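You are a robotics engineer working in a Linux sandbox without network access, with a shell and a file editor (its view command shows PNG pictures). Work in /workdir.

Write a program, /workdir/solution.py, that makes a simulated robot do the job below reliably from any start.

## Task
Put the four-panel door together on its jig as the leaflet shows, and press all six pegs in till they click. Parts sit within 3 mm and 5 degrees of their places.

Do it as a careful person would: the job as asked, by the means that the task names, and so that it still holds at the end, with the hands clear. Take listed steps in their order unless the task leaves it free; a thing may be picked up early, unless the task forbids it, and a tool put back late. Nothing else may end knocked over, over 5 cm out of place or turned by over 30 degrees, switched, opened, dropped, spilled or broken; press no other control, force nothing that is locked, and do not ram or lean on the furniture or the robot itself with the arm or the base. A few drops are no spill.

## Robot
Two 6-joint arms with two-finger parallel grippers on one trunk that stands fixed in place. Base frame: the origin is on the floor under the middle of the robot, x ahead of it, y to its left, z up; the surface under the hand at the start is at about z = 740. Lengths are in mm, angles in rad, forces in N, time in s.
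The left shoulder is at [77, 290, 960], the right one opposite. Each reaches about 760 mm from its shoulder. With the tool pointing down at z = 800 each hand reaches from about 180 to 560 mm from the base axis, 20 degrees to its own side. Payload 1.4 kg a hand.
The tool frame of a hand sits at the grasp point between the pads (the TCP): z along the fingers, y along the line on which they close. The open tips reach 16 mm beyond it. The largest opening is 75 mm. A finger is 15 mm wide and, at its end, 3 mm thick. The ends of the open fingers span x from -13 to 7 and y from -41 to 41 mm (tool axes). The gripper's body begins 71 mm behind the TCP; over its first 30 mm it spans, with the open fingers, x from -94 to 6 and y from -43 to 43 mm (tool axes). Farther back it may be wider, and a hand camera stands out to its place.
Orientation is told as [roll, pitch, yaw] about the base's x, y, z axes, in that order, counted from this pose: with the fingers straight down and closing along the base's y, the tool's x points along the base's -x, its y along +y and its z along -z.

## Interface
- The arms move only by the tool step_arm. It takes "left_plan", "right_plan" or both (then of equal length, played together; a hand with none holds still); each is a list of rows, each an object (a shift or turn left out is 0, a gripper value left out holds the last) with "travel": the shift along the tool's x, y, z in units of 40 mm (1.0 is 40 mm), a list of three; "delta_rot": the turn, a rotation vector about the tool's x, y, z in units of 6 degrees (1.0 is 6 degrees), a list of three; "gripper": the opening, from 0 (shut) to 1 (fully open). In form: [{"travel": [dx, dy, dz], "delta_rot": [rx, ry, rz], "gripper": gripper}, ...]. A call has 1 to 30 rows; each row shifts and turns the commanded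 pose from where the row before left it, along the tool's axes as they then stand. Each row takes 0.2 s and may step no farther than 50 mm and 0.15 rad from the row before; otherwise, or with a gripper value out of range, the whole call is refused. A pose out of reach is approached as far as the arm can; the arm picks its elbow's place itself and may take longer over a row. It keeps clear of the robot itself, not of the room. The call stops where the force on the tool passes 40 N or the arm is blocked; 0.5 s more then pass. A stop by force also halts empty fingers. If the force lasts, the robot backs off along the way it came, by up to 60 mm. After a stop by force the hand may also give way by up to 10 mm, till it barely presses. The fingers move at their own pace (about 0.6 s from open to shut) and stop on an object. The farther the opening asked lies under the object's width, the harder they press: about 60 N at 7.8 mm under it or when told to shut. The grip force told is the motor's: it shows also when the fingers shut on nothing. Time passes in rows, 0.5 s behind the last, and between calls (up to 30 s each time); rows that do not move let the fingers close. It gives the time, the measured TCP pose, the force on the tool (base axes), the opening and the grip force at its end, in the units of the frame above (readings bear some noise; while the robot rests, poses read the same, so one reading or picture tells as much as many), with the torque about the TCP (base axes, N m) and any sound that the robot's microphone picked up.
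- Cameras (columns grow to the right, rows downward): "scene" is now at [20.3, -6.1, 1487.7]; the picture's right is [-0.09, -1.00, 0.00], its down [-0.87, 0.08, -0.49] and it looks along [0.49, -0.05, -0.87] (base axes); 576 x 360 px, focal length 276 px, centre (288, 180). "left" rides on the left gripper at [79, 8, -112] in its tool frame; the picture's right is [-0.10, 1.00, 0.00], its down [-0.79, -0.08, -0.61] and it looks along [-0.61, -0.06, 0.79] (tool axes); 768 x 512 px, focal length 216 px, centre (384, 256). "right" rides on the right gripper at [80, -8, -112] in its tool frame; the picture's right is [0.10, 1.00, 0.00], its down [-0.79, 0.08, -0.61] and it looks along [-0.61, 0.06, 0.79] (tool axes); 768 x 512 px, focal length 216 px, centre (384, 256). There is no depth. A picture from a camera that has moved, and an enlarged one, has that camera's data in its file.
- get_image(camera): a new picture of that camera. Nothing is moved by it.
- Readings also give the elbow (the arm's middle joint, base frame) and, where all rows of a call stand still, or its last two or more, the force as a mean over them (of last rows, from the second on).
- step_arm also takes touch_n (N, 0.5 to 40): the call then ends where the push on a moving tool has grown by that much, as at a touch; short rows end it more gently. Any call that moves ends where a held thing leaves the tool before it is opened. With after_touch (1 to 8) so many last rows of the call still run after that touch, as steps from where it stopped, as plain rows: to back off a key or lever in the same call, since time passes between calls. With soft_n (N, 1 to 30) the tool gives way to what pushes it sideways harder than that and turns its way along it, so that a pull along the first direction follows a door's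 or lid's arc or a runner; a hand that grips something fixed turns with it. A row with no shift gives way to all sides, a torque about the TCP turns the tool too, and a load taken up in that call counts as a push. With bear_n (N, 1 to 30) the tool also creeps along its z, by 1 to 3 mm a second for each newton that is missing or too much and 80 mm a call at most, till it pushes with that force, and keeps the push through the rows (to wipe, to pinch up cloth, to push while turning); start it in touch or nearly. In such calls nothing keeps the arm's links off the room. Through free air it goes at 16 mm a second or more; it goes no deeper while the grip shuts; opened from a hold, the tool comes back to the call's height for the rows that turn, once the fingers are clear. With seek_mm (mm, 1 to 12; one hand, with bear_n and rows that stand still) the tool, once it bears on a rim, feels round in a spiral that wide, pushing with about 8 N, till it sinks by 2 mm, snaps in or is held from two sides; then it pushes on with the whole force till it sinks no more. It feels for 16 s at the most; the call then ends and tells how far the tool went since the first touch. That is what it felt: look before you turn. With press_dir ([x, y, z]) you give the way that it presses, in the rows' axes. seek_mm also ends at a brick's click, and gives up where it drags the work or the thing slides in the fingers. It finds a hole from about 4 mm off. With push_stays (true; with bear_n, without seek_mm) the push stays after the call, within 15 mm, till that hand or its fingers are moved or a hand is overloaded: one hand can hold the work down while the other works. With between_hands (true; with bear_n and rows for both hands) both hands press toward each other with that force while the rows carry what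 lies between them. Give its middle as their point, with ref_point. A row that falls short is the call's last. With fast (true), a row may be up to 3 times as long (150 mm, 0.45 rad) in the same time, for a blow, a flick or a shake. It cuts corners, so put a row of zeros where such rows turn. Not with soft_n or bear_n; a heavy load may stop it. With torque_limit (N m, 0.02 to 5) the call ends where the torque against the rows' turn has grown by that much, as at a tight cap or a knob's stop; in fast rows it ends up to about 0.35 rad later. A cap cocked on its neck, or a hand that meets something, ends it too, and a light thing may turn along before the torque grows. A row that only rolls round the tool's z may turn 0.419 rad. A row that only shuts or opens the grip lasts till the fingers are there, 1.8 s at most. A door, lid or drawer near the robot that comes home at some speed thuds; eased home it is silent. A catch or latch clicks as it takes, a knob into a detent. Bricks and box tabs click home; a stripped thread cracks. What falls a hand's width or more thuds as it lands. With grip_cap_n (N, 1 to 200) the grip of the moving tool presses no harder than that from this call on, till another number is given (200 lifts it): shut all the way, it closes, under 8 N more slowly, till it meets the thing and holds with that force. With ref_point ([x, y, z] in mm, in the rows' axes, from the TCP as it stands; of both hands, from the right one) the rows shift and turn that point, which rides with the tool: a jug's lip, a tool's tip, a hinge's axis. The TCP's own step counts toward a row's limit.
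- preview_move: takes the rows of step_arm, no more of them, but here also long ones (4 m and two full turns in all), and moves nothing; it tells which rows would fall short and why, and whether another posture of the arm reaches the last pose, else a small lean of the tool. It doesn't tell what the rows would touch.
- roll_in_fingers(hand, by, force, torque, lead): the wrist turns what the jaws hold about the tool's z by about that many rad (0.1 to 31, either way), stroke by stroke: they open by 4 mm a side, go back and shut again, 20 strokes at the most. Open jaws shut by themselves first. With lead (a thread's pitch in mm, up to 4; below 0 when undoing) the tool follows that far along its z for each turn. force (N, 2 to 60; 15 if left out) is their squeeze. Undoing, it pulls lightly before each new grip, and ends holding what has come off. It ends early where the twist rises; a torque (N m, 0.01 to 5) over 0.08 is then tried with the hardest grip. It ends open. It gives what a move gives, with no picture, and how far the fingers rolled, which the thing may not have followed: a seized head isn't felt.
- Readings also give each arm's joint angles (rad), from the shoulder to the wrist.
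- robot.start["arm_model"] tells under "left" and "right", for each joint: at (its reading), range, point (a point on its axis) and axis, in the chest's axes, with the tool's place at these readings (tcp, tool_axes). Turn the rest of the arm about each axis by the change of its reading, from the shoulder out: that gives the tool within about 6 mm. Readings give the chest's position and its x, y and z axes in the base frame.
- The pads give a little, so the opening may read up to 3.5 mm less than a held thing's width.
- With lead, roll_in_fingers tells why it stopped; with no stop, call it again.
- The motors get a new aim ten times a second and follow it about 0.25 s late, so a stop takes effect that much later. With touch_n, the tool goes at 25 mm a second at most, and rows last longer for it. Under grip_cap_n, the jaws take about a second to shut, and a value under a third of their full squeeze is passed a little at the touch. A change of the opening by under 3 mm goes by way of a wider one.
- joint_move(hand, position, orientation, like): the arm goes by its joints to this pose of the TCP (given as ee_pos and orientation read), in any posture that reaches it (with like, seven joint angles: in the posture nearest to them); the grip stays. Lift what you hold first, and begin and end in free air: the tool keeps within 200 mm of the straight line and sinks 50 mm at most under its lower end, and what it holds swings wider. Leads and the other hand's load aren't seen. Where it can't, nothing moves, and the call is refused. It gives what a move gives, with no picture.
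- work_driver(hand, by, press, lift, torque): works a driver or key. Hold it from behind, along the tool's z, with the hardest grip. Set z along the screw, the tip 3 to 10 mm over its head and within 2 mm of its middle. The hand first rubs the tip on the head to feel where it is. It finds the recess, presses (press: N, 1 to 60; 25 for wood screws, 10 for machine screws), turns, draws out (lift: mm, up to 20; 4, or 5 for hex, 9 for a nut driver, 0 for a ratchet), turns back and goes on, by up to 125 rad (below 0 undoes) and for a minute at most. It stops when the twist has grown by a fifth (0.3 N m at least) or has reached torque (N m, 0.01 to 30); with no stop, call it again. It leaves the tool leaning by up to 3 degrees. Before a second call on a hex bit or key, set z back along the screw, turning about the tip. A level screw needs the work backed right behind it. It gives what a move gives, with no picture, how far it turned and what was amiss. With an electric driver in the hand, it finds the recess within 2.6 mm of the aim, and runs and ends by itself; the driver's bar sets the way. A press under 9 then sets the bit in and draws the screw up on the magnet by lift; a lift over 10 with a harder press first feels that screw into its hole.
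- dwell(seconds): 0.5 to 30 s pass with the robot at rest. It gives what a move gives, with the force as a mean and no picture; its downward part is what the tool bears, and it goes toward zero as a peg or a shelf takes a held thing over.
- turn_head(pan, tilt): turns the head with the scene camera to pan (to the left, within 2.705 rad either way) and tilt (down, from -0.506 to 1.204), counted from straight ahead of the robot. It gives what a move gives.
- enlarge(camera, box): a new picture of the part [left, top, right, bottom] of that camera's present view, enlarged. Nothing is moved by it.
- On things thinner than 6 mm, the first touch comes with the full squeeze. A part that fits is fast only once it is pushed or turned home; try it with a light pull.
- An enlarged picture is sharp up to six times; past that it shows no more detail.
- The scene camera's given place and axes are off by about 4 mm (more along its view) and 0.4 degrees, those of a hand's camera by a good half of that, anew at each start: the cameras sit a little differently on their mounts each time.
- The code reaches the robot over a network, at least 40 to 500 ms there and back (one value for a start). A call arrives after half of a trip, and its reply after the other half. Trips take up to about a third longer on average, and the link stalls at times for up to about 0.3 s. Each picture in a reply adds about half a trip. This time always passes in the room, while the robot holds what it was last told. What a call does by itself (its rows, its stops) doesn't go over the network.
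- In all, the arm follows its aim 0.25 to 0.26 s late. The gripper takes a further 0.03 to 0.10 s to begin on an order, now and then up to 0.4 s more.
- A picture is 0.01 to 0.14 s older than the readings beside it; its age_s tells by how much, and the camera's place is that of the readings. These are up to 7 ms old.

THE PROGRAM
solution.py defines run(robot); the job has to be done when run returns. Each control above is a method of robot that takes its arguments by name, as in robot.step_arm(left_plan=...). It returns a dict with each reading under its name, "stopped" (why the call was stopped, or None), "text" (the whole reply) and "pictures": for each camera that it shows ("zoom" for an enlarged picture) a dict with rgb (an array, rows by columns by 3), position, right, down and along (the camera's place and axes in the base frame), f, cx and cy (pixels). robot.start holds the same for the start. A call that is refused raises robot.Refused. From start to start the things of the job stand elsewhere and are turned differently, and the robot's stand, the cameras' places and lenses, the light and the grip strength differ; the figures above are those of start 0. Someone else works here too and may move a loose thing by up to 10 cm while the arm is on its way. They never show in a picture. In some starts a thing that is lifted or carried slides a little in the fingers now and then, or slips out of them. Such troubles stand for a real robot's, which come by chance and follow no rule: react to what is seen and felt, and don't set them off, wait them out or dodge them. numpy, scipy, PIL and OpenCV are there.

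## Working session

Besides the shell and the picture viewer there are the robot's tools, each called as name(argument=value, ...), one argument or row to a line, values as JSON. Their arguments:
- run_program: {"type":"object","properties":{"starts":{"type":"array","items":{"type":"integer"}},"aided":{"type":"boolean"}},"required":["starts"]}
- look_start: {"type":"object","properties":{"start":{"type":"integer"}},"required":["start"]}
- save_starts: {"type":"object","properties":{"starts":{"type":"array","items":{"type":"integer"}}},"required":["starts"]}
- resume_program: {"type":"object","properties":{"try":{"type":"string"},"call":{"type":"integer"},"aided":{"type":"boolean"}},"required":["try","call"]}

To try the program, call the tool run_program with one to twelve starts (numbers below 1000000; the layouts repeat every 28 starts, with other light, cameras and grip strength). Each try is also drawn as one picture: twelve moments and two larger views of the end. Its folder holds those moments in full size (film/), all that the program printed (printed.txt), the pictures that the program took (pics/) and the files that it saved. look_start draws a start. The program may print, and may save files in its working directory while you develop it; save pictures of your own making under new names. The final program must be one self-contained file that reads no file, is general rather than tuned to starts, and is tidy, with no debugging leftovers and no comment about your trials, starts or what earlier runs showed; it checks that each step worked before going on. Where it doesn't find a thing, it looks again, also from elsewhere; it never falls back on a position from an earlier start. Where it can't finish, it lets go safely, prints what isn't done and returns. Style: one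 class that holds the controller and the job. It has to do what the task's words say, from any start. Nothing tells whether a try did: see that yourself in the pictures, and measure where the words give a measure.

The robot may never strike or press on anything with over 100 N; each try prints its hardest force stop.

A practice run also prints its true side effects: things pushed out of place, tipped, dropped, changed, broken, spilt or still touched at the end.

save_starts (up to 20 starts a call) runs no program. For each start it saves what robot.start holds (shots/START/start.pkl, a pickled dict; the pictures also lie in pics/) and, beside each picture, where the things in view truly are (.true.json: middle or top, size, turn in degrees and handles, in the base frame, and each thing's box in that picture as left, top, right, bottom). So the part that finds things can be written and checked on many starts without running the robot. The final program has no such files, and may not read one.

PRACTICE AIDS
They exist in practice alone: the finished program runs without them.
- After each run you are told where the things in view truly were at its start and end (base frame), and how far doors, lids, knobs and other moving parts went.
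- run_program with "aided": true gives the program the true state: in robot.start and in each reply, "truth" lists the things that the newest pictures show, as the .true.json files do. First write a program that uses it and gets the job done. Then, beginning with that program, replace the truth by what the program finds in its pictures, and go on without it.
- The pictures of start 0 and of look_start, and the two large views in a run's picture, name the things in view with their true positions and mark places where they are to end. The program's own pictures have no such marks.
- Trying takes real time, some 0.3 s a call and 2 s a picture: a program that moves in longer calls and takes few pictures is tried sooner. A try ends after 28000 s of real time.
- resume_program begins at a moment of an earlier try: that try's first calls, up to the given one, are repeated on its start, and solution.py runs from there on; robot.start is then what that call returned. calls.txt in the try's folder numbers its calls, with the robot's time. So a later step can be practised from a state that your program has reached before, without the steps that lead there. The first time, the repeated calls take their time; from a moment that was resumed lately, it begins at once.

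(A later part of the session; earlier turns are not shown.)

```bash
cd /workdir && cat src/00_head.py src/10_init.py src/20_vision.py
```

```text
"""Assemble the four-panel door on its jig and peg it.

Every part is found by fitting its edges to the pictures. The hand cameras are
located against the jig and the parts in the same way, so all moves are made in
one frame that does not depend on the arms' own readings.
"""
import itertools
from types import SimpleNamespace

import cv2
import numpy as np
from scipy.linalg import block_diag
from scipy.ndimage import gaussian_filter, map_coordinates
from scipy.spatial.transform import Rotation

HANDS = ("left", "right")
TABLE_Z = 740.0
BOARD, THICK = 8.0, 17.8
DOOR_TOP = BOARD + THICK
PEG_LENGTH, PEG_RADIUS, PEG_ROUND = 34.0, 4.0, 2.6
RAIL_PITCH = 112.0
HOLE_INSET, HOLE_DEPTH = 9.3, 14.0
RACK_PITCH = 36.0
RAIL_END, TENON_SIDE, TONGUE_SIDE = 76.7, 10.9, 44.2
# The parts in the leaflet's order, with the places of their middles on the jig.
SLOTS = ([("rail", -55.7, y) for y in (0, RAIL_PITCH, -RAIL_PITCH)]
         + [(kind, x, y) for kind, x in (("panel", -22.7), ("muntin", -55.7), ("panel", -88.7)) for y in (56, -56)]
         + [("stile", -127.7, 0)])
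HOLES = [("peg", x, y) for x in (HOLE_INSET, -111.4 - HOLE_INSET) for y in (RAIL_PITCH, 0, -RAIL_PITCH)]

# The arms: shoulder offset, upper arm, forearm and its kink, wrist link, TCP from the wrist centre.
SHOULDER, UPPER_ARM, FOREARM, KINK, WRIST_LINK = 20.0, 264.0, 252.2, 0.2402, 74.0
TOOL = np.array([44.0, 0, 166.4])
# The robot's stand (front, side, top), and balls round the hand (middle and radius) that keep clear of it.
STAND = np.array([135, 417, 893])
BALLS = np.array([(-43, 26, -123, 78), (-43, -26, -123, 78), (66, 0, -165, 42), (-35, 0, -43, 80)])
DOWN = np.diag([-1.0, 1, -1, 1])
# The joints: how far they trail a command backward and forward, their least step, their play.
LAG = np.array([[-4, -15, -6, -8, -8, -7], [4, 9, 6, 8, 8, 7]]) * 1e-3
LEAST_TURN = np.array([1.5, 3, 4, 3.5, 2.5, 2.5]) * 1e-3
BACKLASH = .002
STIFFNESS = np.array([80, 80, 80, 10, 10, 10]) * 1e3
JOINT_OFFSET = np.array([.012, .02, .02, .05, .04, .04])
CRUISE_Z = 840.0
LEVER = np.array([1, 1, 1, 150, 150, 150])

# The cells in which the table is mapped, at half the height of the parts.
CELL = 2.5
TABLE_MAP = np.stack(np.broadcast_arrays(np.arange(100, 900, CELL)[:, None], np.arange(-820, 820, CELL), TABLE_Z + 9), -1)

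# How far a thing's pose is doubted, in its own axes. A rail on the jig swings about its tenon.
RESTING = np.diag([2, 2, 0, 0, 0, .02])
TOUCHED = np.diag([4, 4, 0, 0, 0, .08])
SWINGS = np.diag([1.5, .5, 0, 0, 0, .025])
SWINGS[1, 5] = -62 * SWINGS[5, 5]
STANDS = np.diag([1.5, 1.5, 0, 0, 0, 0])
SINKS = np.diag([.5, .5, 4, 0, 0, 0])
PINCHED = np.diag([.4, .6, 1.5, .01, .02, 0])
HELD = np.diag([2, 1.5, 1, .01, .02, .02])

# Materials: log(R/G), log(B/G) and log(G), in light that shows the gripper neutral.
TABLE, MAT, WOOD, ORANGE, FENCE, RACK, PEG, METAL, HOLE, GRIPPER = range(10)
COLOUR = np.array([[-.09, -.15, 0], [.18, -.19, -.75], [.18, -.30, 0], [.33, -.78, -.15],
                   [.19, -.36, -.25], [.17, -.33, -.65], [.40, -.28, -.95], [.08, -.04, -1.0],
                   [.20, -.35, -.8], [0, 0, -1.05]])
SPREAD = np.array([[.05, .06], [.05, .06], [.06, .10], [.08, .18], [.06, .10], [.08, .13],
                   [.13, .13], [.10, .10], [.20, .25], [.05, .06]])


class Setback(Exception):
    """A step didn't work out and has to be planned anew."""


def pose(xyz=(0, 0, 0), turn=(0, 0, 0)):
    """A 4x4 pose from a position and a rotation vector."""
    T = np.eye(4)
    T[:3, :3] = Rotation.from_rotvec(np.array(turn, float)).as_matrix()
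    T[:3, 3] = xyz
    return T


def flat(x, y, z=0.0, yaw=0.0):
    return pose((x, y, z), (0, 0, yaw))


def flats(x, y, z, yaw):
    """Many level poses at once."""
    x, y, z, yaw = np.broadcast_arrays(x, y, z, yaw)
    c, s, o = np.cos(yaw), np.sin(yaw), np.zeros(x.shape)
    return np.stack([c, -s, o, x, s, c, o, y, o, o, o + 1, z, o, o, o, o + 1], -1).reshape(*x.shape, 4, 4)


def inv(T):
    return np.linalg.inv(T)


def apply(T, points):
    return np.asarray(points, float) @ T[:3, :3].T + T[:3, 3]


def yaw_of(T):
    return np.arctan2(T[1, 0] - T[0, 1], T[0, 0] + T[1, 1])


def wrap(angle):
    return (angle + np.pi) % (2 * np.pi) - np.pi


def unit(v):
    return v / (np.linalg.norm(v, axis=-1, keepdims=True) + 1e-12)


def twist(A, B):
    """Shift and rotation vector that lead from pose A to pose B, in base axes."""
    return np.r_[B[:3, 3] - A[:3, 3], Rotation.from_matrix(B[:3, :3] @ A[:3, :3].T).as_rotvec()]


def moved(T, change):
    """Pose T shifted and turned about its own origin, in base axes."""
    out = pose(T[:3, 3] + change[:3], change[3:] if len(change) > 3 else (0, 0, 0))
    out[:3, :3] = out[:3, :3] @ T[:3, :3]
    return out


def thing(kind, T, doubt=None, rides=False):
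    return SimpleNamespace(kind=kind, pose=T, doubt=doubt, rides=rides, found=0, shown=0,
                           groove=None, placed=False)


def grasp_pose(x, y, yaw, tilt, clear=3.5):
    """The TCP over (x, y), the fingers leaning by tilt toward yaw, their tips clear of z = 0."""
    z = clear + 16 * np.cos(tilt) + max(6.5 * np.sin(tilt), -5 * np.sin(tilt))
    return flat(x, y, z, yaw) @ pose(turn=(0, -tilt, 0)) @ DOWN


def peg_grasp(tilt):
    """The TCP that holds an upright peg near its top, the fingers leaning toward its x."""
    T = pose(turn=(0, -tilt, 0)) @ DOWN
    return moved(T, (0, 0, PEG_LENGTH - 4) - apply(T, (.5, 0, 8)))


def grasps(width, heading, offsets):
    """The ways to grip a part across its width, and what each costs."""
    table = [(d, heading + turn, tilt) for d in offsets for turn in (0, np.pi) for tilt in np.arange(-.4, .85, .1)]
    return SimpleNamespace(
        width=width, cost=np.array([abs(d - offsets[0]) / 30 + (tilt - .3) ** 2 * 4 for d, _, tilt in table]),
        handy=[k for k, (d, _, tilt) in enumerate(table) if d in (offsets[0], offsets[-1]) and round(tilt * 10) % 2],
        poses=np.array([grasp_pose(d * np.cos(yaw), d * np.sin(yaw), yaw, tilt) for d, yaw, tilt in table]))


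def block(material, lower, z0, z1, upper=None):
    """A solid between two rectangles (x0, x1, y0, y1) at heights z0 and z1."""
    corners = [(r[i], r[j], z) for r, z in ((lower, z0), (upper or lower, z1))
               for i, j in ((0, 2), (1, 2), (1, 3), (0, 3))]
    return material, np.array(corners, float)


def centred(a, b):
    return -a / 2, a / 2, -b / 2, b / 2


def shape(blocks, holes=()):
    """Face planes and edge samples of a thing made of blocks, with round holes on top."""
    faces = ((0, 3, 2, 1), (4, 5, 6, 7), (0, 1, 5, 4), (1, 2, 6, 5), (2, 3, 7, 6), (3, 0, 4, 7))
    planes, edges = [], []
    for _, c in blocks:
        normals = [unit(np.cross(c[f[2]] - c[f[0]], c[f[3]] - c[f[1]])) for f in faces]
        planes.append([np.r_[n, -n @ c[list(f)].mean(0)] for n, f in zip(normals, faces)])
        for (f, n), (g, m) in itertools.combinations(zip(faces, normals), 2):
            ends = sorted(set(f) & set(g))
            if len(ends) == 2:
                a, b = c[ends]
                length = np.linalg.norm(b - a)
                count = int(length / min(1.5 + length / 60, 5))
                edges += [np.r_[a + (b - a) * (k + .5) / count, unit(b - a), n, m] for k in range(count)]
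    ring = np.linspace(0, 2 * np.pi, 14, endpoint=False)
    rims = [(x + r * np.cos(a), y + r * np.sin(a), z, -np.sin(a), np.cos(a), 0)
            for x, y, z, r in holes for a in ring]
    corners = np.vstack([c for _, c in blocks])
    return SimpleNamespace(planes=np.array(planes), materials=np.array([m for m, _ in blocks]),
                           edges=np.array(edges), rims=np.array(rims).reshape(-1, 6),
                           corners=corners, radius=np.linalg.norm(corners, axis=1).max())


def stile_holes(x, z):
    return [(x, k * RAIL_PITCH, z, 4.05) for k in (-1, 0, 1)]


# Parts lie with x pointing the way they are slid in; a one-sided rail has its groove at +y.
# The jig's origin is on the table, under the middle of the fixed stile's grooved face.
SHAPES = {
    "jig": shape([block(MAT, (-174, 54.5, -150, 150), 0, BOARD),
                  block(WOOD, (0, 34.1, -129, 129), BOARD, DOOR_TOP),
                  block(FENCE, (34.1, 52.5, -134.7, 134.7), BOARD, DOOR_TOP + .3),
                  block(METAL, (23.8, 51, 48.5, 63.5), DOOR_TOP + .3, 31.8),
                  block(METAL, (23.8, 51, -63.5, -48.5), DOOR_TOP + .3, 31.8)],
                 stile_holes(HOLE_INSET, DOOR_TOP)),
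    "rack": shape([block(RACK, centred(227.6, 27.7), 0, 15.2)]),
    "stile": shape([block(WOOD, centred(34.1, 258), 0, THICK)], stile_holes(17 - HOLE_INSET, THICK)),
    "rail": shape([block(WOOD, centred(109.2, 33.7), 0, THICK), block(WOOD, centred(153.4, 21.8), 6.6, 11.3)],
                  [(x, 0, 11.3, 4.4) for x in (-65, 65)]),
    "muntin": shape([block(WOOD, centred(21.7, 77), 0, THICK), block(WOOD, centred(9.3, 88.2), 6.6, 11.3)]),
    "panel": shape([block(ORANGE, centred(54.7, 88.5), 6.8, 11.2),
                    block(ORANGE, centred(41, 75), 11.2, THICK, centred(27, 60)),
                    block(ORANGE, centred(27, 60), 0, 6.8, centred(41, 75))]),
    "peg": shape([block(PEG, centred(4.4, 4.4), 1, PEG_LENGTH - 1)]),
    "room for a peg": shape([block(PEG, centred(24, 24), 0, PEG_LENGTH)]),
    "finger": shape([block(GRIPPER, (-32, 8, -1, 9), -10, 18, (-6, 8, -1, 4)),
                     block(GRIPPER, (-70, 13, 2, 27), -62, -10, (-32, 8, -1, 9)),
                     block(GRIPPER, (-70, 13, 2, 27), -100, -62)]),
    "palm": shape([block(GRIPPER, (-94, 8, -48, 48), -220, -60)]),
}

GRASPS = {"rail": grasps(33.7, 0, (-8, 10, -25, 28, -45)), "stile": grasps(34.1, np.pi / 2, (0, -30, -56, 30, 56)),
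          "panel": grasps(54.7, np.pi / 2, (0, -12, 12, -24, -34)), "muntin": grasps(21.7, np.pi / 2, (0, -14, 14, -30))}

PEG_TILTS = np.arange(.1, .9, .05)
POKE_LEANS = np.arange(-.3, 1.1, .075)
FRICTION_ANGLE = .65

# Points of a finger (y from its pad) and of the hand's body, in tool axes.
FINGER = np.array([(6.5, 3.5, 13), (-5, 3.5, 13), (6.5, 0, 13), (-5, 0, 13), (6.5, 5, 0), (-18, 5, 0), (-18, 0, 0),
                   (6.5, 10, -20), (-35, 10, -20)])
BODY = np.array([(x, side * y, z) for side in (-1, 0, 1)
                 for x, y, z in ((98, 28, -97), (113, 28, -117), (60, 28, -85), (-94, 43, -71), (6, 43, -71))])
class DoorAssembly:
    """Controller and job."""

    def __init__(self, robot):
        self.robot = robot
        self.things = []
        self.clicks = 0
        self.arms = {}
        for name in HANDS:
            model = robot.start["arm_model"][name]
            self.arms[name] = SimpleNamespace(
                name=name, side=1 if name == "right" else -1, limits=np.delete(model["range"], 2, 0),
                base=np.r_[model["point"][0][:2], 0] + robot.start["chest position"], read=None,
                lag=LAG.copy(), way=np.zeros(6, int), slack=np.zeros(6),
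                looks=[], travelled=0.0, held=None, grasp=None, parked=False)
        self.note(robot.start)
        self.gains = {name: self.colour_cast(p["rgb"]) for name, p in robot.start["pictures"].items()}
        for arm in self.arms.values():
            arm.command = arm.read.copy()
            arm.mount = inv(arm.read) @ self.camera_pose(robot.start["pictures"][arm.name])

    def note(self, reply):
        """Take over the readings of a reply."""
        for name, arm in self.arms.items():
            read = pose(reply[name + "_ee_pos"])
            read[:3, :3] = Rotation.from_euler("xyz", reply[name + "_orientation"]).as_matrix() @ DOWN[:3, :3]
            q = self.joints(arm, read)[0]
            if arm.read is not None:
                arm.travelled += np.linalg.norm(twist(arm.read, read) * LEVER)
                arm.slack = np.clip(arm.slack + (q - arm.q) / BACKLASH, -1, 1)
            arm.read, arm.q = read, q
            arm.width = reply[name + "_gripper_width"]
            arm.force = np.array(reply[name + "_wrist_force"])
        self.clicks += any(sound in reply["text"].partition("heard:")[2] for sound in ("snap", "click"))
        return reply

    # ---------------------------------------------------------------- fitting pictures

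    @staticmethod
    def camera_pose(picture):
        T = np.eye(4)
        T[:3, :3] = Rotation.from_matrix(
            np.stack([picture[k] for k in ("right", "down", "along")], 1)).as_matrix()
        T[:3, 3] = picture["position"]
        return T

    @staticmethod
    def project(picture, camera, points):
        p = (np.asarray(points, float) - camera[:3, 3]) @ camera[:3, :3]
        return p[..., :2] / np.maximum(p[..., 2:], 1) * picture["f"] + (picture["cx"], picture["cy"])

    @staticmethod
    def rays(picture, camera, pixels):
        d = (np.asarray(pixels, float) - (picture["cx"], picture["cy"])) / picture["f"]
        return np.concatenate([d, np.ones_like(d[..., :1])], -1) @ camera[:3, :3].T

    @staticmethod
    def sample(image, pixels):
        """Image values at pixel positions of any array shape."""
        at = (np.asarray(pixels) - .5).astype(np.float32).reshape(-1, 2)
        grid = np.resize(at, (len(at) // 1024 + 1, 1024, 2))
        out = cv2.remap(image, grid, None, cv2.INTER_LINEAR, borderMode=cv2.BORDER_REPLICATE)
        return out.reshape(-1, *image.shape[2:])[:len(at)].reshape(*np.shape(pixels)[:-1], *image.shape[2:])

    @staticmethod
    def chroma(rgb):
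        log = np.log(np.maximum(rgb, 0) + 2)
        return np.stack([log[..., 0] - log[..., 1], log[..., 2] - log[..., 1], log[..., 1]], -1)

    @staticmethod
    def mismatch(colour, material):
        """Squared distance of a chroma from a material's."""
        return (((colour[..., :2] - COLOUR[material, :2]) / SPREAD[material]) ** 2).sum(-1)

    def colour_cast(self, rgb):
        """Channel gains that bring the table, the largest greenish area, to its own colour."""
        colour = self.chroma(cv2.blur(rgb, (5, 5)).astype(np.float32))[::3, ::3].reshape(-1, 3)
        colour = colour[(colour[:, 2] > 4.0) & (colour[:, 2] < 5.45)]
        green = colour[(colour[:, 0] + .6 * colour[:, 1] < -.09) & (colour[:, 0] < .06)]
        a, b = np.median(green[:, :2], 0) - COLOUR[TABLE, :2] if len(green) > 100 else (0, 0)
        return np.exp([-a, 0, -b]).astype(np.float32)

    @staticmethod
    def cast(origin, directions, things):
        """Depth, material, face normal and owner of what each ray meets first."""
        with np.errstate(divide="ignore", invalid="ignore"):
            depth = np.where(directions[:, 2] < 0, (TABLE_Z - origin[2]) / directions[:, 2], 1e5)
            material, owner = np.full(len(depth), TABLE), np.full(len(depth), -1)
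            normal = np.tile([0., 0, 1], (len(depth), 1))
            along = unit(directions)
            for index, thing in enumerate(things):
                form = SHAPES[thing.kind]
                corners = apply(thing.pose, form.corners) - origin
                middle = corners.mean(0)
                size = ((corners - middle) ** 2).sum(1).max()
                near = np.flatnonzero(middle @ middle - (along @ middle) ** 2 < size)
                for plane, stuff in zip(form.planes @ inv(thing.pose), form.materials):
                    rate = directions[near] @ plane[:, :3].T
                    t = -(plane[:, :3] @ origin + plane[:, 3]) / rate
                    entries = np.where(rate < 0, t, -np.inf)
                    enter, leave = entries.max(1), np.where(rate >= 0, t, np.inf).min(1)
                    hit = (enter < leave) & (enter > 0) & (enter < depth[near])
                    at = near[hit]
                    depth[at], material[at], owner[at] = enter[hit], stuff, index
                    normal[at] = unit(plane[entries[hit].argmax(1), :3])
        return depth, material, normal, owner

    @staticmethod
    def peg_outline(peg, eye):
        """Points and directions along both sides of a peg and round its ends."""
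        axis, rows = peg.pose[:3, 2], []
        sides = [(h, a) for h in np.arange(4, PEG_LENGTH - 3, 1.3) for a in (0, np.pi)]
        ends = [(h, sign * a) for h, sign in ((PEG_ROUND, -1), (PEG_LENGTH - PEG_ROUND, 1)) for a in np.linspace(.5, 2.64, 11)]
        for height, angle in sides + ends:
            view = unit(peg.pose[:3, 3] + axis * height - eye)
            side = unit(np.cross(axis, view))
            out = side * np.cos(angle) + np.cross(view, side) * np.sin(angle)
            rim = unit(out - axis * (out @ axis)) * (PEG_RADIUS - PEG_ROUND) + out * PEG_ROUND
            rows.append(np.r_[peg.pose[:3, 3] + axis * height + rim, np.cross(view, out)])
        return np.array(rows)

    def expected_edges(self, picture, camera, things, tracked):
        """The edge points of the tracked things that should show, and what lies on either side."""
        eye, rows = camera[:3, 3], []
        for index, thing in enumerate(things):
            if not any(thing is t for t in tracked):
                continue
            form, R = SHAPES[thing.kind], thing.pose[:3, :3]
            if thing.kind == "peg":
                outline = self.peg_outline(thing, eye)
                rows.append(np.c_[outline, np.tile([index, PEG], (len(outline), 1))])
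                continue
            view = apply(inv(thing.pose), eye) - form.edges[:, :3]
            facing = ((view * form.edges[:, 6:9]).sum(1) > 0) | ((view * form.edges[:, 9:]).sum(1) > 0)
            for part, inner in ((form.edges[facing], -1), (form.rims, HOLE)):
                rows.append(np.c_[apply(thing.pose, part[:, :3]), part[:, 3:6] @ R.T,
                                  np.tile([index, inner], (len(part), 1))])
        rows = np.vstack(rows)
        pixel = self.project(picture, camera, rows[:, :3])
        depth = (rows[:, :3] - eye) @ camera[:3, 2]
        size = np.array(picture["rgb"].shape[1::-1])
        keep = (depth > 30) & (pixel > 5).all(1) & (pixel < size - 5).all(1)
        rows, pixel, depth = rows[keep], pixel[keep], depth[keep]
        point, owner, inner = rows[:, :3], rows[:, 6].astype(int), rows[:, 7].astype(int)
        along = self.project(picture, camera, point + .1 * rows[:, 3:6]) - pixel
        across = unit(along)[:, ::-1] * (1, -1)
        step = (.5 * picture["f"] / depth)[:, None] * across
        hits = [self.cast(eye, self.rays(picture, camera, pixel + s * step), things) for s in (-1, 1)]
        (d0, m0, n0, o0), (d1, m1, n1, o1) = hits
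        own0, own1 = (o0 == owner) & (abs(d0 - depth) < 4), (o1 == owner) & (abs(d1 - depth) < 4)
        shows = (own0 | own1) & (np.minimum(d0, d1) > depth - 3)
        shows = np.where(inner == PEG, np.minimum(d0, d1) > depth - 4.5, shows)
        m0, m1 = np.where(inner == PEG, PEG, m0), np.where(inner == HOLE, HOLE, m1)
        m0, m1 = np.where(inner == HOLE, WOOD, m0), np.where((inner == HOLE) & ~own0, WOOD, m1)
        slope = n1[:, 2] - n0[:, 2]
        keep = shows & (m0 != GRIPPER) & (m1 != GRIPPER) & ((m0 != m1) | (abs(slope) > .5))
        keep &= (np.linalg.norm(along, axis=1) * depth / picture["f"] > .03) & (np.maximum(d0, d1) < 3e3)
        keep &= (m0 != m1) | (m0 == WOOD) | (m0 == ORANGE) | (m0 == RACK)
        step_up = COLOUR[m1, 2] - COLOUR[m0, 2] + .45 * slope
        return SimpleNamespace(point=point[keep], pixel=pixel[keep], across=across[keep], owner=owner[keep],
                               before=m0[keep], after=m1[keep], step=step_up[keep])

    def match_edges(self, picture, edges, reach):
        """Offset of each expected edge along its normal, and the trust in it."""
        pitch = max(1.0, reach / 10)
        image = cv2.GaussianBlur(picture["image"], (0, 0), .7 * pitch)
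        offsets = np.arange(-round(reach / pitch) - 4, round(reach / pitch) + 5) * pitch
        line = edges.pixel[:, None] + offsets[None, :, None] * edges.across[:, None]
        aside = edges.across[:, None, ::-1] * (1, -1) * 1.3 * pitch
        profile = sum(self.sample(image, line + k * aside) for k in (-1, 0, 1)) / 3
        opponent = profile @ np.array([[.33, 2.5, 0], [.34, -2.5, -1.5], [.33, 0, 1.5]], np.float32)
        slope = np.linalg.norm(opponent[:, 4:-2] - opponent[:, 2:-4], axis=-1)
        left, peak, right = slope[:, :-2], slope[:, 1:-1], slope[:, 2:]
        before = self.chroma(profile[:, :-8] + profile[:, 1:-7] + profile[:, 2:-6])
        after = self.chroma(profile[:, 6:-2] + profile[:, 7:-1] + profile[:, 8:])
        crease = (edges.before == edges.after)[:, None]
        rise = after[..., 2] - before[..., 2]
        cost = self.mismatch(before, edges.before[:, None]) + self.mismatch(after, edges.after[:, None])
        cost += ((rise - edges.step[:, None]) / .35) ** 2
        cost += 20 * (crease & (rise * np.sign(edges.step[:, None]) < .07))
        contrast = peak / (profile[:, 4:-4].mean(-1) + 15)
        score = 2 * np.log(contrast + 1e-3) - cost / 2 - 1.5 * (offsets[4:-4] / reach) ** 2
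        score[(peak < left) | (peak < right)] = -1e3
        best = np.arange(len(score)), score.argmax(1)
        bend = np.minimum(left[best] + right[best] - 2 * peak[best], -1e-3)
        offset = offsets[4:-4][best[1]] + pitch * np.clip((left[best] - right[best]) / (2 * bend), -.5, .5)
        trust = np.clip(contrast[best] / .15 - .25, 0, 1) * np.clip((16 - cost[best]) / 8, 0, 1)
        return offset, trust * (score[best] > -100) * np.where(crease[:, 0], .5, 1)

    def likeness(self, picture, blur):
        """One map for each material: how much each pixel looks like it."""
        colour = self.chroma(cv2.GaussianBlur(picture["image"], (0, 0), 1.0))
        maps = np.stack([np.exp(-self.mismatch(colour, m) / 2 - ((colour[..., 2] - 4.9 - COLOUR[m, 2]) / .45) ** 2 / 2)
                         / SPREAD[m].prod() for m in range(len(COLOUR))], -1)
        maps[..., HOLE] = 0
        maps[..., WOOD] += maps[..., FENCE]
        maps[..., FENCE] = 0
        maps /= maps.sum(-1, keepdims=True) + .5
        maps[..., FENCE] = maps[..., WOOD]
        return cv2.GaussianBlur(maps.astype(np.float32), (0, 0), blur)

    def aim_roughly(self, picture, camera, things, tracked, pivot, span):
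        """Turn the camera about the pivot, up to span rad, till the outlines fall into place."""
        edges = self.expected_edges(picture, camera, things, tracked)
        pick = np.flatnonzero((edges.before != edges.after) & (edges.after != HOLE))
        if len(pick) < 20:
            return camera
        pick = pick[::len(pick) // 300 + 1]
        point, across = edges.point[pick], edges.across[pick]
        for width, blur in ((span, 2.5), (span / 4, 1.5)):
            maps = self.likeness(picture, blur)
            height, length = maps.shape[:2]
            steps = np.linspace(-width, width, 15)
            turns = np.array(list(itertools.product(steps, steps, steps[1::2])))
            local = np.einsum("kji,nj->kni", Rotation.from_rotvec(turns).as_matrix(), point - pivot) + pivot
            pixel, score = self.project(picture, camera, local), 0
            for side, own, other in ((-1, edges.before, edges.after), (1, edges.after, edges.before)):
                at = np.clip(pixel + side * 1.6 * blur * across, 0, (length - 1, height - 1)).astype(int)
                score += (maps[at[..., 1], at[..., 0], own[pick]] - maps[at[..., 1], at[..., 0], other[pick]]).mean(1)
            best = turns[np.argmax(score - .03 * ((turns / span) ** 2).sum(1))]
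            camera = pose(pivot, best) @ pose(-pivot) @ camera
        return camera

    def fit(self, pictures, camera, doubt, things, tracked, reaches=(12, 6, 3, 2)):
        """Refine the camera and the tracked things; each gets the share of its edges that was found.

        doubt is a square root of the camera's covariance (mm and rad, base axes). A thing's own doubt
        is in its own axes, or None where it is known. Things that ride on the hand follow the camera.
        """
        free = [t for t in tracked if t.doubt is not None]
        scale = block_diag(doubt, *[t.doubt for t in free])
        total, H = np.zeros(len(scale)), np.eye(len(scale))
        for reach in reaches:
            found = []
            for picture in pictures:
                edges = self.expected_edges(picture, camera, things, tracked)
                if len(edges.point):
                    span = reach * max(1, picture.get("zoom", 1) ** .7)
                    offset, edges.trust = self.match_edges(picture, edges, span)
                    edges.target = (edges.pixel * edges.across).sum(1) + offset
                    edges.local = np.array([apply(inv(t.pose), edges.point) for t in things])[
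                        edges.owner, np.arange(len(offset))]
                    edges.picture, edges.noise = picture, span / reach * .5
                    found.append(edges)
            if not found:
                break
            for tight in (.7, .5, .35, .3):
                H, g = np.eye(len(scale)), -total
                for edges in found:
                    J, edges.error = self.edge_errors(edges, camera, things, free)
                    weight = edges.trust / (1 + (edges.error / (2 * edges.noise * reach * tight)) ** 2) ** 2
                    J = J @ scale
                    H += J.T @ (J * weight[:, None]) / (2 * edges.noise) ** 2
                    g -= J.T @ (weight * edges.error) / (2 * edges.noise) ** 2
                step = np.linalg.solve(H, g)
                total, change = total + step, scale @ step
                shift = moved(camera, change[:6]) @ inv(camera)
                camera = shift @ camera
                for k, thing in enumerate(free, 1):
                    thing.pose = thing.pose @ pose(change[6 * k:6 * k + 3], change[6 * k + 3:6 * k + 6])
                for thing in things:
                    if thing.rides:
                        thing.pose = shift @ thing.pose
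        spread = np.sqrt(np.diag(scale @ np.linalg.solve(H, scale.T)))
        for k, thing in enumerate(free, 1):
            thing.spread = spread[6 * k:6 * k + 6]
        for index, thing in enumerate(things):
            good = [((abs(e.error) < 2.5 * e.noise) & (e.trust > .2))[(e.owner == index) & (e.before != e.after)]
                    for e in found]
            thing.shown, thing.found = sum(len(k) for k in good), sum(int(k.sum()) for k in good)
        return SimpleNamespace(camera=camera, spread=spread[:6], edges=found)

    def edge_errors(self, edges, camera, things, free):
        """Distances of the model's edge points from the picture's edges, and their derivatives."""
        poses = np.array([t.pose for t in things])[edges.owner]
        arm = np.einsum("nij,nj->ni", poses[:, :3, :3], edges.local) + poses[:, :3, 3] - camera[:3, 3]
        p = arm @ camera[:3, :3]
        lateral = (edges.across * p[:, :2]).sum(1) / p[:, 2]
        picture = edges.picture
        error = lateral * picture["f"] + edges.across @ (picture["cx"], picture["cy"]) - edges.target
        pull = (np.c_[edges.across, -lateral] * picture["f"] / p[:, 2:]) @ camera[:3, :3].T
        J = np.zeros((len(arm), 6 + 6 * len(free)))
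        still = ~np.array([t.rides for t in things])[edges.owner]
        J[:, :6] = -np.c_[pull, np.cross(arm, pull)] * still[:, None]
        for k, thing in enumerate(free, 1):
            own = edges.owner == next(i for i, t in enumerate(things) if t is thing)
            push = pull[own] @ thing.pose[:3, :3]
            J[own, 6 * k:6 * k + 6] = np.c_[push, np.cross(edges.local[own], push)]
        return J, error
```

```bash
cd /workdir && cat src/30_kin.py src/40_motion.py src/50_look.py
```

```text
    # ---------------------------------------------------------------- arm geometry

    @staticmethod
    def forward(arm, q):
        """TCP pose at joint angles q."""
        s = arm.side
        steps = (pose(arm.base, (0, 0, s * q[0])), pose((SHOULDER, 0, 0), (0, q[1], 0)),
                 pose((0, 0, UPPER_ARM), (0, q[2] - KINK, 0)), pose((0, 0, FOREARM), (0, q[3] + KINK, 0)),
                 pose((0, 0, WRIST_LINK), (s * (q[4] - np.pi / 2), 0, 0)), pose(turn=(0, 0, s * q[5])), pose(TOOL))
        return np.linalg.multi_dot(steps)

    def jacobian(self, arm, q):
        here = self.forward(arm, q)
        return np.array([twist(here, self.forward(arm, q + d)) for d in np.eye(6) * 1e-4]).T * 1e4

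    @staticmethod
    def joints(arm, T, offset=0):
        """Joint angles for TCP poses, and how far (rad) they stay from the arm's limits."""
        s = arm.side
        wrist = T[..., :3, 3] - T[..., :3, :3] @ TOOL - arm.base
        azimuth = np.arctan2(wrist[..., 1], wrist[..., 0])
        c, n = np.cos(azimuth)[..., None], np.sin(azimuth)[..., None]
        ahead, aside, above = c * T[..., 0, :3] + n * T[..., 1, :3], c * T[..., 1, :3] - n * T[..., 0, :3], T[..., 2, :3]
        lean = np.arctan2(ahead[..., 2], above[..., 2]) % (2 * np.pi)
        across = np.cos(lean)[..., None] * ahead - np.sin(lean)[..., None] * above
        out = np.hypot(wrist[..., 0], wrist[..., 1]) - SHOULDER - WRIST_LINK * np.sin(lean)
        up = wrist[..., 2] - WRIST_LINK * np.cos(lean)
        span = np.hypot(out, up)
        bend = np.arccos(np.clip((span ** 2 - UPPER_ARM ** 2 - FOREARM ** 2) / (2 * UPPER_ARM * FOREARM), -1, 1))
        lift = np.arctan2(out, up) - np.arctan2(FOREARM * np.sin(bend), UPPER_ARM + FOREARM * np.cos(bend))
        q = np.stack([s * azimuth, lift, bend + KINK, lean - lift - bend - KINK,
                      np.arccos(np.clip(s * aside[..., 2], -1, 1)), s * np.arctan2(-across[..., 1], across[..., 0])], -1)
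        room = np.minimum(q - offset - arm.limits[:, 0], arm.limits[:, 1] - q + offset).min(-1)
        balls = np.einsum("...ij,mj->...mi", T[..., :3, :3], BALLS[:, :3]) + T[..., None, :3, 3]
        balls[..., 1] = abs(balls[..., 1])
        stand = (np.linalg.norm(np.maximum(balls - STAND, 0), axis=-1) - BALLS[:, 3]).min(-1) - 6
        return q, np.minimum(room, np.minimum(UPPER_ARM + FOREARM - span, stand) / 150)

    def error_basis(self, arm, read, travelled):
        """How the offsets of the tool, the joints and the base show at the TCP."""
        q = self.joints(arm, read)[0]
        J, R = self.jacobian(arm, q), read[:3, :3]
        basis = np.c_[block_diag(1.5 * R, .01 * R), JOINT_OFFSET * J, .015 * J[:, 1:4] * np.sin(np.cumsum(q[1:4])),
                      .002 * J * np.clip(arm.slack + (q - arm.q) / BACKLASH, -1, 1), np.diag([8, 8, 1.5, .003, .006, .006])]
        return SimpleNamespace(q=q, basis=basis, local=.003 * J, travelled=travelled)

    def hand_error(self, arm, read):
        """Mean and covariance of the twist from a read pose to the true one, learnt from the looks."""
        looks = arm.looks[-30:]
        ahead = np.linalg.norm(twist(arm.read, read) * LEVER)
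        points = looks + [self.error_basis(arm, read, arm.travelled + ahead)]
        basis, local = np.vstack([p.basis for p in points]), np.vstack([p.local for p in points])
        q, way = np.array([p.q for p in points]), np.array([p.travelled for p in points])
        alike = np.exp(-((q[:, None] - q) ** 2).sum(-1) / (2 * .5 ** 2))
        recent = np.exp(-abs(way[:, None] - way) / 200)
        K = basis @ basis.T + local @ local.T * np.kron(alike, np.ones((6, 6)))
        K += np.kron(recent + .003 * np.eye(len(points)), np.diag([1, 1, .7, .004, .004, .004]) ** 2)
        if not looks:
            return np.zeros(6), K
        gain = np.linalg.solve(K[:-6, :-6], K[:-6, -6:]).T
        return gain @ np.concatenate([p.error for p in looks]), K[-6:, -6:] - gain @ K[:-6, -6:]

    def tool(self, arm):
        """Where the TCP truly is."""
        return moved(arm.read, self.hand_error(arm, arm.read)[0])

    def aim(self, arm, goal):
        """The pose to be read when the TCP is truly at the goal."""
        read = goal
        for _ in range(3):
            read = moved(goal, -self.hand_error(arm, read)[0])
        return read

    # ---------------------------------------------------------------- moving

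    def play(self, arm, poses, grip=None, **options):
        """Send commanded poses, a row each. Returns the reply of the last call."""
        rows, last = [], arm.command
        for T in poses:
            start, change = last, twist(last, T)
            count = int(max(np.linalg.norm(change[:3]) / 48, np.linalg.norm(change[3:]) / .145)) + 1
            for k in range(1, count + 1):
                step, last = inv(last) @ moved(start, change * k / count), moved(start, change * k / count)
                rows.append({"travel": (step[:3, 3] / 40).tolist(),
                             "delta_rot": (Rotation.from_matrix(step[:3, :3]).as_rotvec(degrees=True) / 6).tolist()})
        if grip is not None:
            rows[0]["gripper"] = float(np.clip(grip / 75, 0, 1))
        for k in range(0, len(rows), 30):
            reply = self.note(self.robot.step_arm(**{arm.name + "_plan": rows[k:k + 30]}, **options))
            if reply["stopped"]:
                arm.command = arm.read.copy()
                return reply
        arm.command = last
        return reply

    def follow(self, arm, path, free=True, **options):
        """Lead the joints along a path, ahead of their friction. In free air their lag is learnt."""
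        rest, poses, joint = arm.q, [], np.arange(6)
        for q in path:
            turns = abs(q - rest) > LEAST_TURN
            arm.way, rest = np.where(turns, q > rest, arm.way), np.where(turns, q, rest)
            poses.append(self.forward(arm, q + arm.lag[arm.way, joint]))
        far = abs(rest - arm.q) > .01
        reply = self.play(arm, poses, **options)
        miss = np.linalg.norm(twist(arm.read, self.forward(arm, path[-1])) * LEVER)
        if reply["stopped"] or miss > (20 if free else 45):
            arm.command = arm.read.copy()
            raise Setback("the %s arm was held up" % arm.name)
        if free:
            arm.lag[arm.way, joint] += .4 * far * (path[-1] - arm.q)
            arm.lag = np.clip(arm.lag, LAG - .018, LAG + .018)
        return reply

    def line(self, arm, start, end, stride):
        """Joint angles along the straight line between two read poses, easing in at the end."""
        change = twist(start, end)
        length = np.linalg.norm(change * LEVER * (1, 1, 1, 2, 2, 2))
        shares = np.linspace(0, 1, int(length / stride) + 2)[1:]
        if length * shares[0] > 8:
            shares = np.insert(shares, -1, 1 - 3 / length)
        return [self.joints(arm, moved(start, change * share))[0] for share in shares]

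    def glide(self, arm, *goals, stride=20, **options):
        """Move in straight lines through true poses."""
        stops = [arm.read] + [self.aim(arm, goal) for goal in goals]
        return self.follow(arm, [q for a, b in zip(stops, stops[1:]) for q in self.line(arm, a, b, stride)], **options)

    def settle(self, arm, goal, within=1.0, tries=4):
        """Nudge the TCP till it rests at a true pose. Returns how far off it stays."""
        target = self.aim(arm, goal)
        for _ in range(tries):
            if not within < np.linalg.norm(twist(arm.read, target) * LEVER) < 10:
                break
            self.play(arm, [moved(arm.command, twist(arm.read, target))])
        return np.linalg.norm(twist(arm.read, target) * LEVER)

    def press(self, arm, force):
        """Bear straight down with this force, by the joints' own springiness."""
        q = arm.q - force * self.jacobian(arm, arm.q)[2] / STIFFNESS
        self.play(arm, [self.forward(arm, q + .7 * arm.lag[(q > arm.q).astype(int), np.arange(6)])] * 2)

    def raised(self, arm, T, z=CRUISE_Z):
        """The pose lifted to a height, drawn toward the arm's base where it would be out of reach."""
        T = moved(T, [0, 0, max(z - T[2, 3], 0)])
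        inward = unit((arm.base - T[:3, 3]) * (1, 1, 0))
        options = [moved(T, inward * d) for d in range(0, 90, 6)]
        return max(options, key=lambda option: min(self.joints(arm, option)[1], .06))

    def above(self, arm, goal, height):
        """A true pose within reach, so much higher than the goal."""
        read = self.aim(arm, goal)
        return moved(goal, self.raised(arm, read, read[2, 3] + height)[:3, 3] - read[:3, 3])

    def travel(self, arm, goal, grip=None):
        """Go to a true pose over everything that lies on the table."""
        target = self.aim(arm, goal)
        up, over = self.raised(arm, arm.read), self.raised(arm, target)
        a, b = self.joints(arm, up)[0], self.joints(arm, over)[0]
        count = int(max(abs(b - a) / (.07, .08, .1, .1, .1, .13))) + 1
        swing = [self.forward(arm, a + (b - a) * k / count) for k in range(1, count + 1)]
        path = (self.line(arm, arm.read, up, 25) + [self.joints(arm, self.raised(arm, T))[0] for T in swing]
                + self.line(arm, over, target, 20))
        return self.follow(arm, path, grip=grip)

    def set_grip(self, arm, width, **options):
        return self.play(arm, [arm.command], grip=width, **options)

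    def park(self, arm):
        self.travel(arm, pose((190, -arm.side * 520, 1000)) @ DOWN)
        arm.parked = True

    # ---------------------------------------------------------------- looking

    def picture(self, name, whole=None, camera=None, around=None, zoom=1):
        """A new picture, or an enlarged one of the part of a whole picture around a point."""
        if whole is None:
            picture = dict(self.robot.get_image(camera=name)["pictures"][name])
        else:
            size = np.array(whole["rgb"].shape[1::-1])
            corner = np.clip(self.project(whole, camera, around) - size / zoom / 2, 0, size - size / zoom)
            reply = self.robot.enlarge(camera=name, box=np.r_[corner, corner + size / zoom].tolist())
            picture = dict(reply["pictures"]["zoom"], zoom=zoom)
        picture["image"] = picture["rgb"].astype(np.float32) * self.gains[name]
        return picture

    def eye_from_fingertips(self, arm):
        """Where the hand's camera sits on the tool, by how it sees the open fingertips; None if unclear."""
        picture = self.picture(arm.name, self.robot.start["pictures"][arm.name], arm.mount, (6, 0, 10), 4)
        ys, zs = np.arange(-11, 11, .15), np.arange(2, 30, .15)
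        A, b = np.zeros((3, 3)), np.zeros(3)
        for side in (-1, 1):
            tip = np.array([6.2, side * (arm.width / 2 + 1.65), 15.3])
            grid = np.stack(np.broadcast_arrays(tip[0], tip[1] + ys[None], zs[:, None]), -1)
            patch = self.sample(picture["image"], self.project(picture, arm.mount, grid))
            patch = cv2.GaussianBlur(patch, (0, 0), 1.5).mean(-1)
            ground, finger = np.median(patch[-20:]), np.percentile(patch[:20], 8)
            labels = cv2.connectedComponents((patch < (ground + finger) / 2).astype(np.uint8))[1]
            if finger > .8 * ground or not labels[0].any():
                return None
            rows, columns = np.nonzero(labels == np.bincount(labels[0][labels[0] > 0]).argmax())
            end = rows > rows.max() - 12
            if not 120 < end.sum() < 360 or rows.max() > len(zs) - 20:
                return None
            ray = unit((tip[0], tip[1] + ys[columns[end]].mean(), zs[np.sort(rows)[-8]]) - arm.mount[:3, 3])
            A += np.eye(3) - np.outer(ray, ray)
            b += tip - ray * (ray @ tip)
        eye = np.linalg.solve(A, b)
        return eye if np.linalg.norm(eye - arm.mount[:3, 3]) < 10 else None

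    def calibrate(self, arm):
        """Place the hand's camera, from two views of the fingertips that agree."""
        eyes = []
        for k in range(8):
            self.travel(arm, pose((200 + 30 * (k % 2), -arm.side * (300 + 25 * k), 980)) @ DOWN, grip=75)
            eye = self.eye_from_fingertips(arm)
            if eye is not None:
                alike = [other for other in eyes if np.linalg.norm(other - eye) < .8]
                eyes.append(eye)
                if alike:
                    eyes = [eye, alike[0]]
                    break
        self.trace("eyes", k, np.array(eyes).reshape(-1, 3) - arm.mount[:3, 3])
        if eyes:
            arm.mount[:3, 3] = np.median(eyes, 0)
        self.park(arm)

    @staticmethod
    def hand(arm, tool, rides=True):
        """The fingers and the gripper's body, which hide part of every view."""
        jaw = pose((0, arm.width / 2, 0))
        return [thing("finger", tool @ jaw, rides=rides), thing("palm", tool, rides=rides),
                thing("finger", tool @ np.diag([1.0, -1, 1, 1]) @ jaw, rides=rides)]

    @staticmethod
    def doubt_of(t):
        """How a thing that is looked for may have moved."""
        if t.kind == "peg":
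            return PINCHED if t.rides else SINKS if t.placed else STANDS
        return HELD if t.rides else SWINGS if t.kind == "rail" and t.placed else TOUCHED

    def look(self, arm, targets=(), around=None, zoom=3, learn=True):
        """Locate the hand, what it holds and the things near it. Returns the TCP's pose, or None."""
        error, covariance = self.hand_error(arm, arm.read)
        tool = moved(arm.read, error)
        lever = np.eye(6)
        lever[:3, 3:] = np.cross(tool[:3, :3] @ arm.mount[:3, 3], np.eye(3))
        doubt = lever @ np.linalg.cholesky(covariance + np.diag([1, 1, 1, .004, .004, .004]) ** 2)
        if arm.held:
            arm.held.pose = tool @ arm.grasp
        pictures = [self.picture(arm.name)]
        if around is not None:
            pictures.append(self.picture(arm.name, pictures[0], tool @ arm.mount, around, zoom))
        near = [t for t in self.things if np.linalg.norm(t.pose[:2, 3] - tool[:2, 3]) < (420 if t.doubt is None else 300)]
        before = [(t.pose, t.doubt) for t in near]
        rough = np.sqrt(covariance.diagonal()[3:].max())
        for span in (0, .05) if rough < .015 else (.14 if rough > .03 else .05,):
            camera = tool @ arm.mount
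            for t, (T, own) in zip(near, before):
                sought = any(t is k for k in targets) or t.rides and t.kind != "peg"
                t.pose, t.doubt = T, self.doubt_of(t) if sought else None if t.rides else own
            scene = near + self.hand(arm, tool)
            if span:
                camera = self.aim_roughly(pictures[0], camera, scene, [t for t in near if not t.rides], tool[:3, 3], span)
                for t in scene:
                    t.pose = camera @ inv(tool @ arm.mount) @ t.pose if t.rides else t.pose
            result = self.fit(pictures, camera, doubt * (2 if span else 1), scene, near,
                              (12, 8, 5, 3, 2) if span else (12, 6, 3, 2) if targets else (7, 4, 2))
            sure = [t for t in near if self.seen(t) and not t.rides]
            worked = sum(t.found for t in sure) > max(40, .35 * sum(t.shown for t in near if not t.rides))
            if worked and all(self.seen(t) or t.shown < 20 for t in targets):
                break
        self.trace("look", arm, pictures, result, near, worked, twist(tool, result.camera @ inv(arm.mount)))
        for t, (T, own) in zip(near, before):
            wanted = t.rides or any(t is k for k in targets)
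            wanted |= not t.placed and np.linalg.norm(T[:2, 3] - tool[:2, 3]) < 170
            t.pose, t.doubt = t.pose if worked and wanted and self.seen(t) else T, own
        if not worked:
            return None
        tool = result.camera @ inv(arm.mount)
        if arm.held:
            arm.grasp = inv(tool) @ arm.held.pose if self.seen(arm.held) else arm.grasp
            arm.held.pose = tool @ arm.grasp
        if learn:
            arm.looks.append(self.error_basis(arm, arm.read, arm.travelled))
            arm.looks[-1].error = twist(arm.read, tool)
        return tool

    @staticmethod
    def seen(t):
        """Whether the last fit found a thing where it was looked for."""
        return t.found >= 10 and t.found > .5 * t.shown
```

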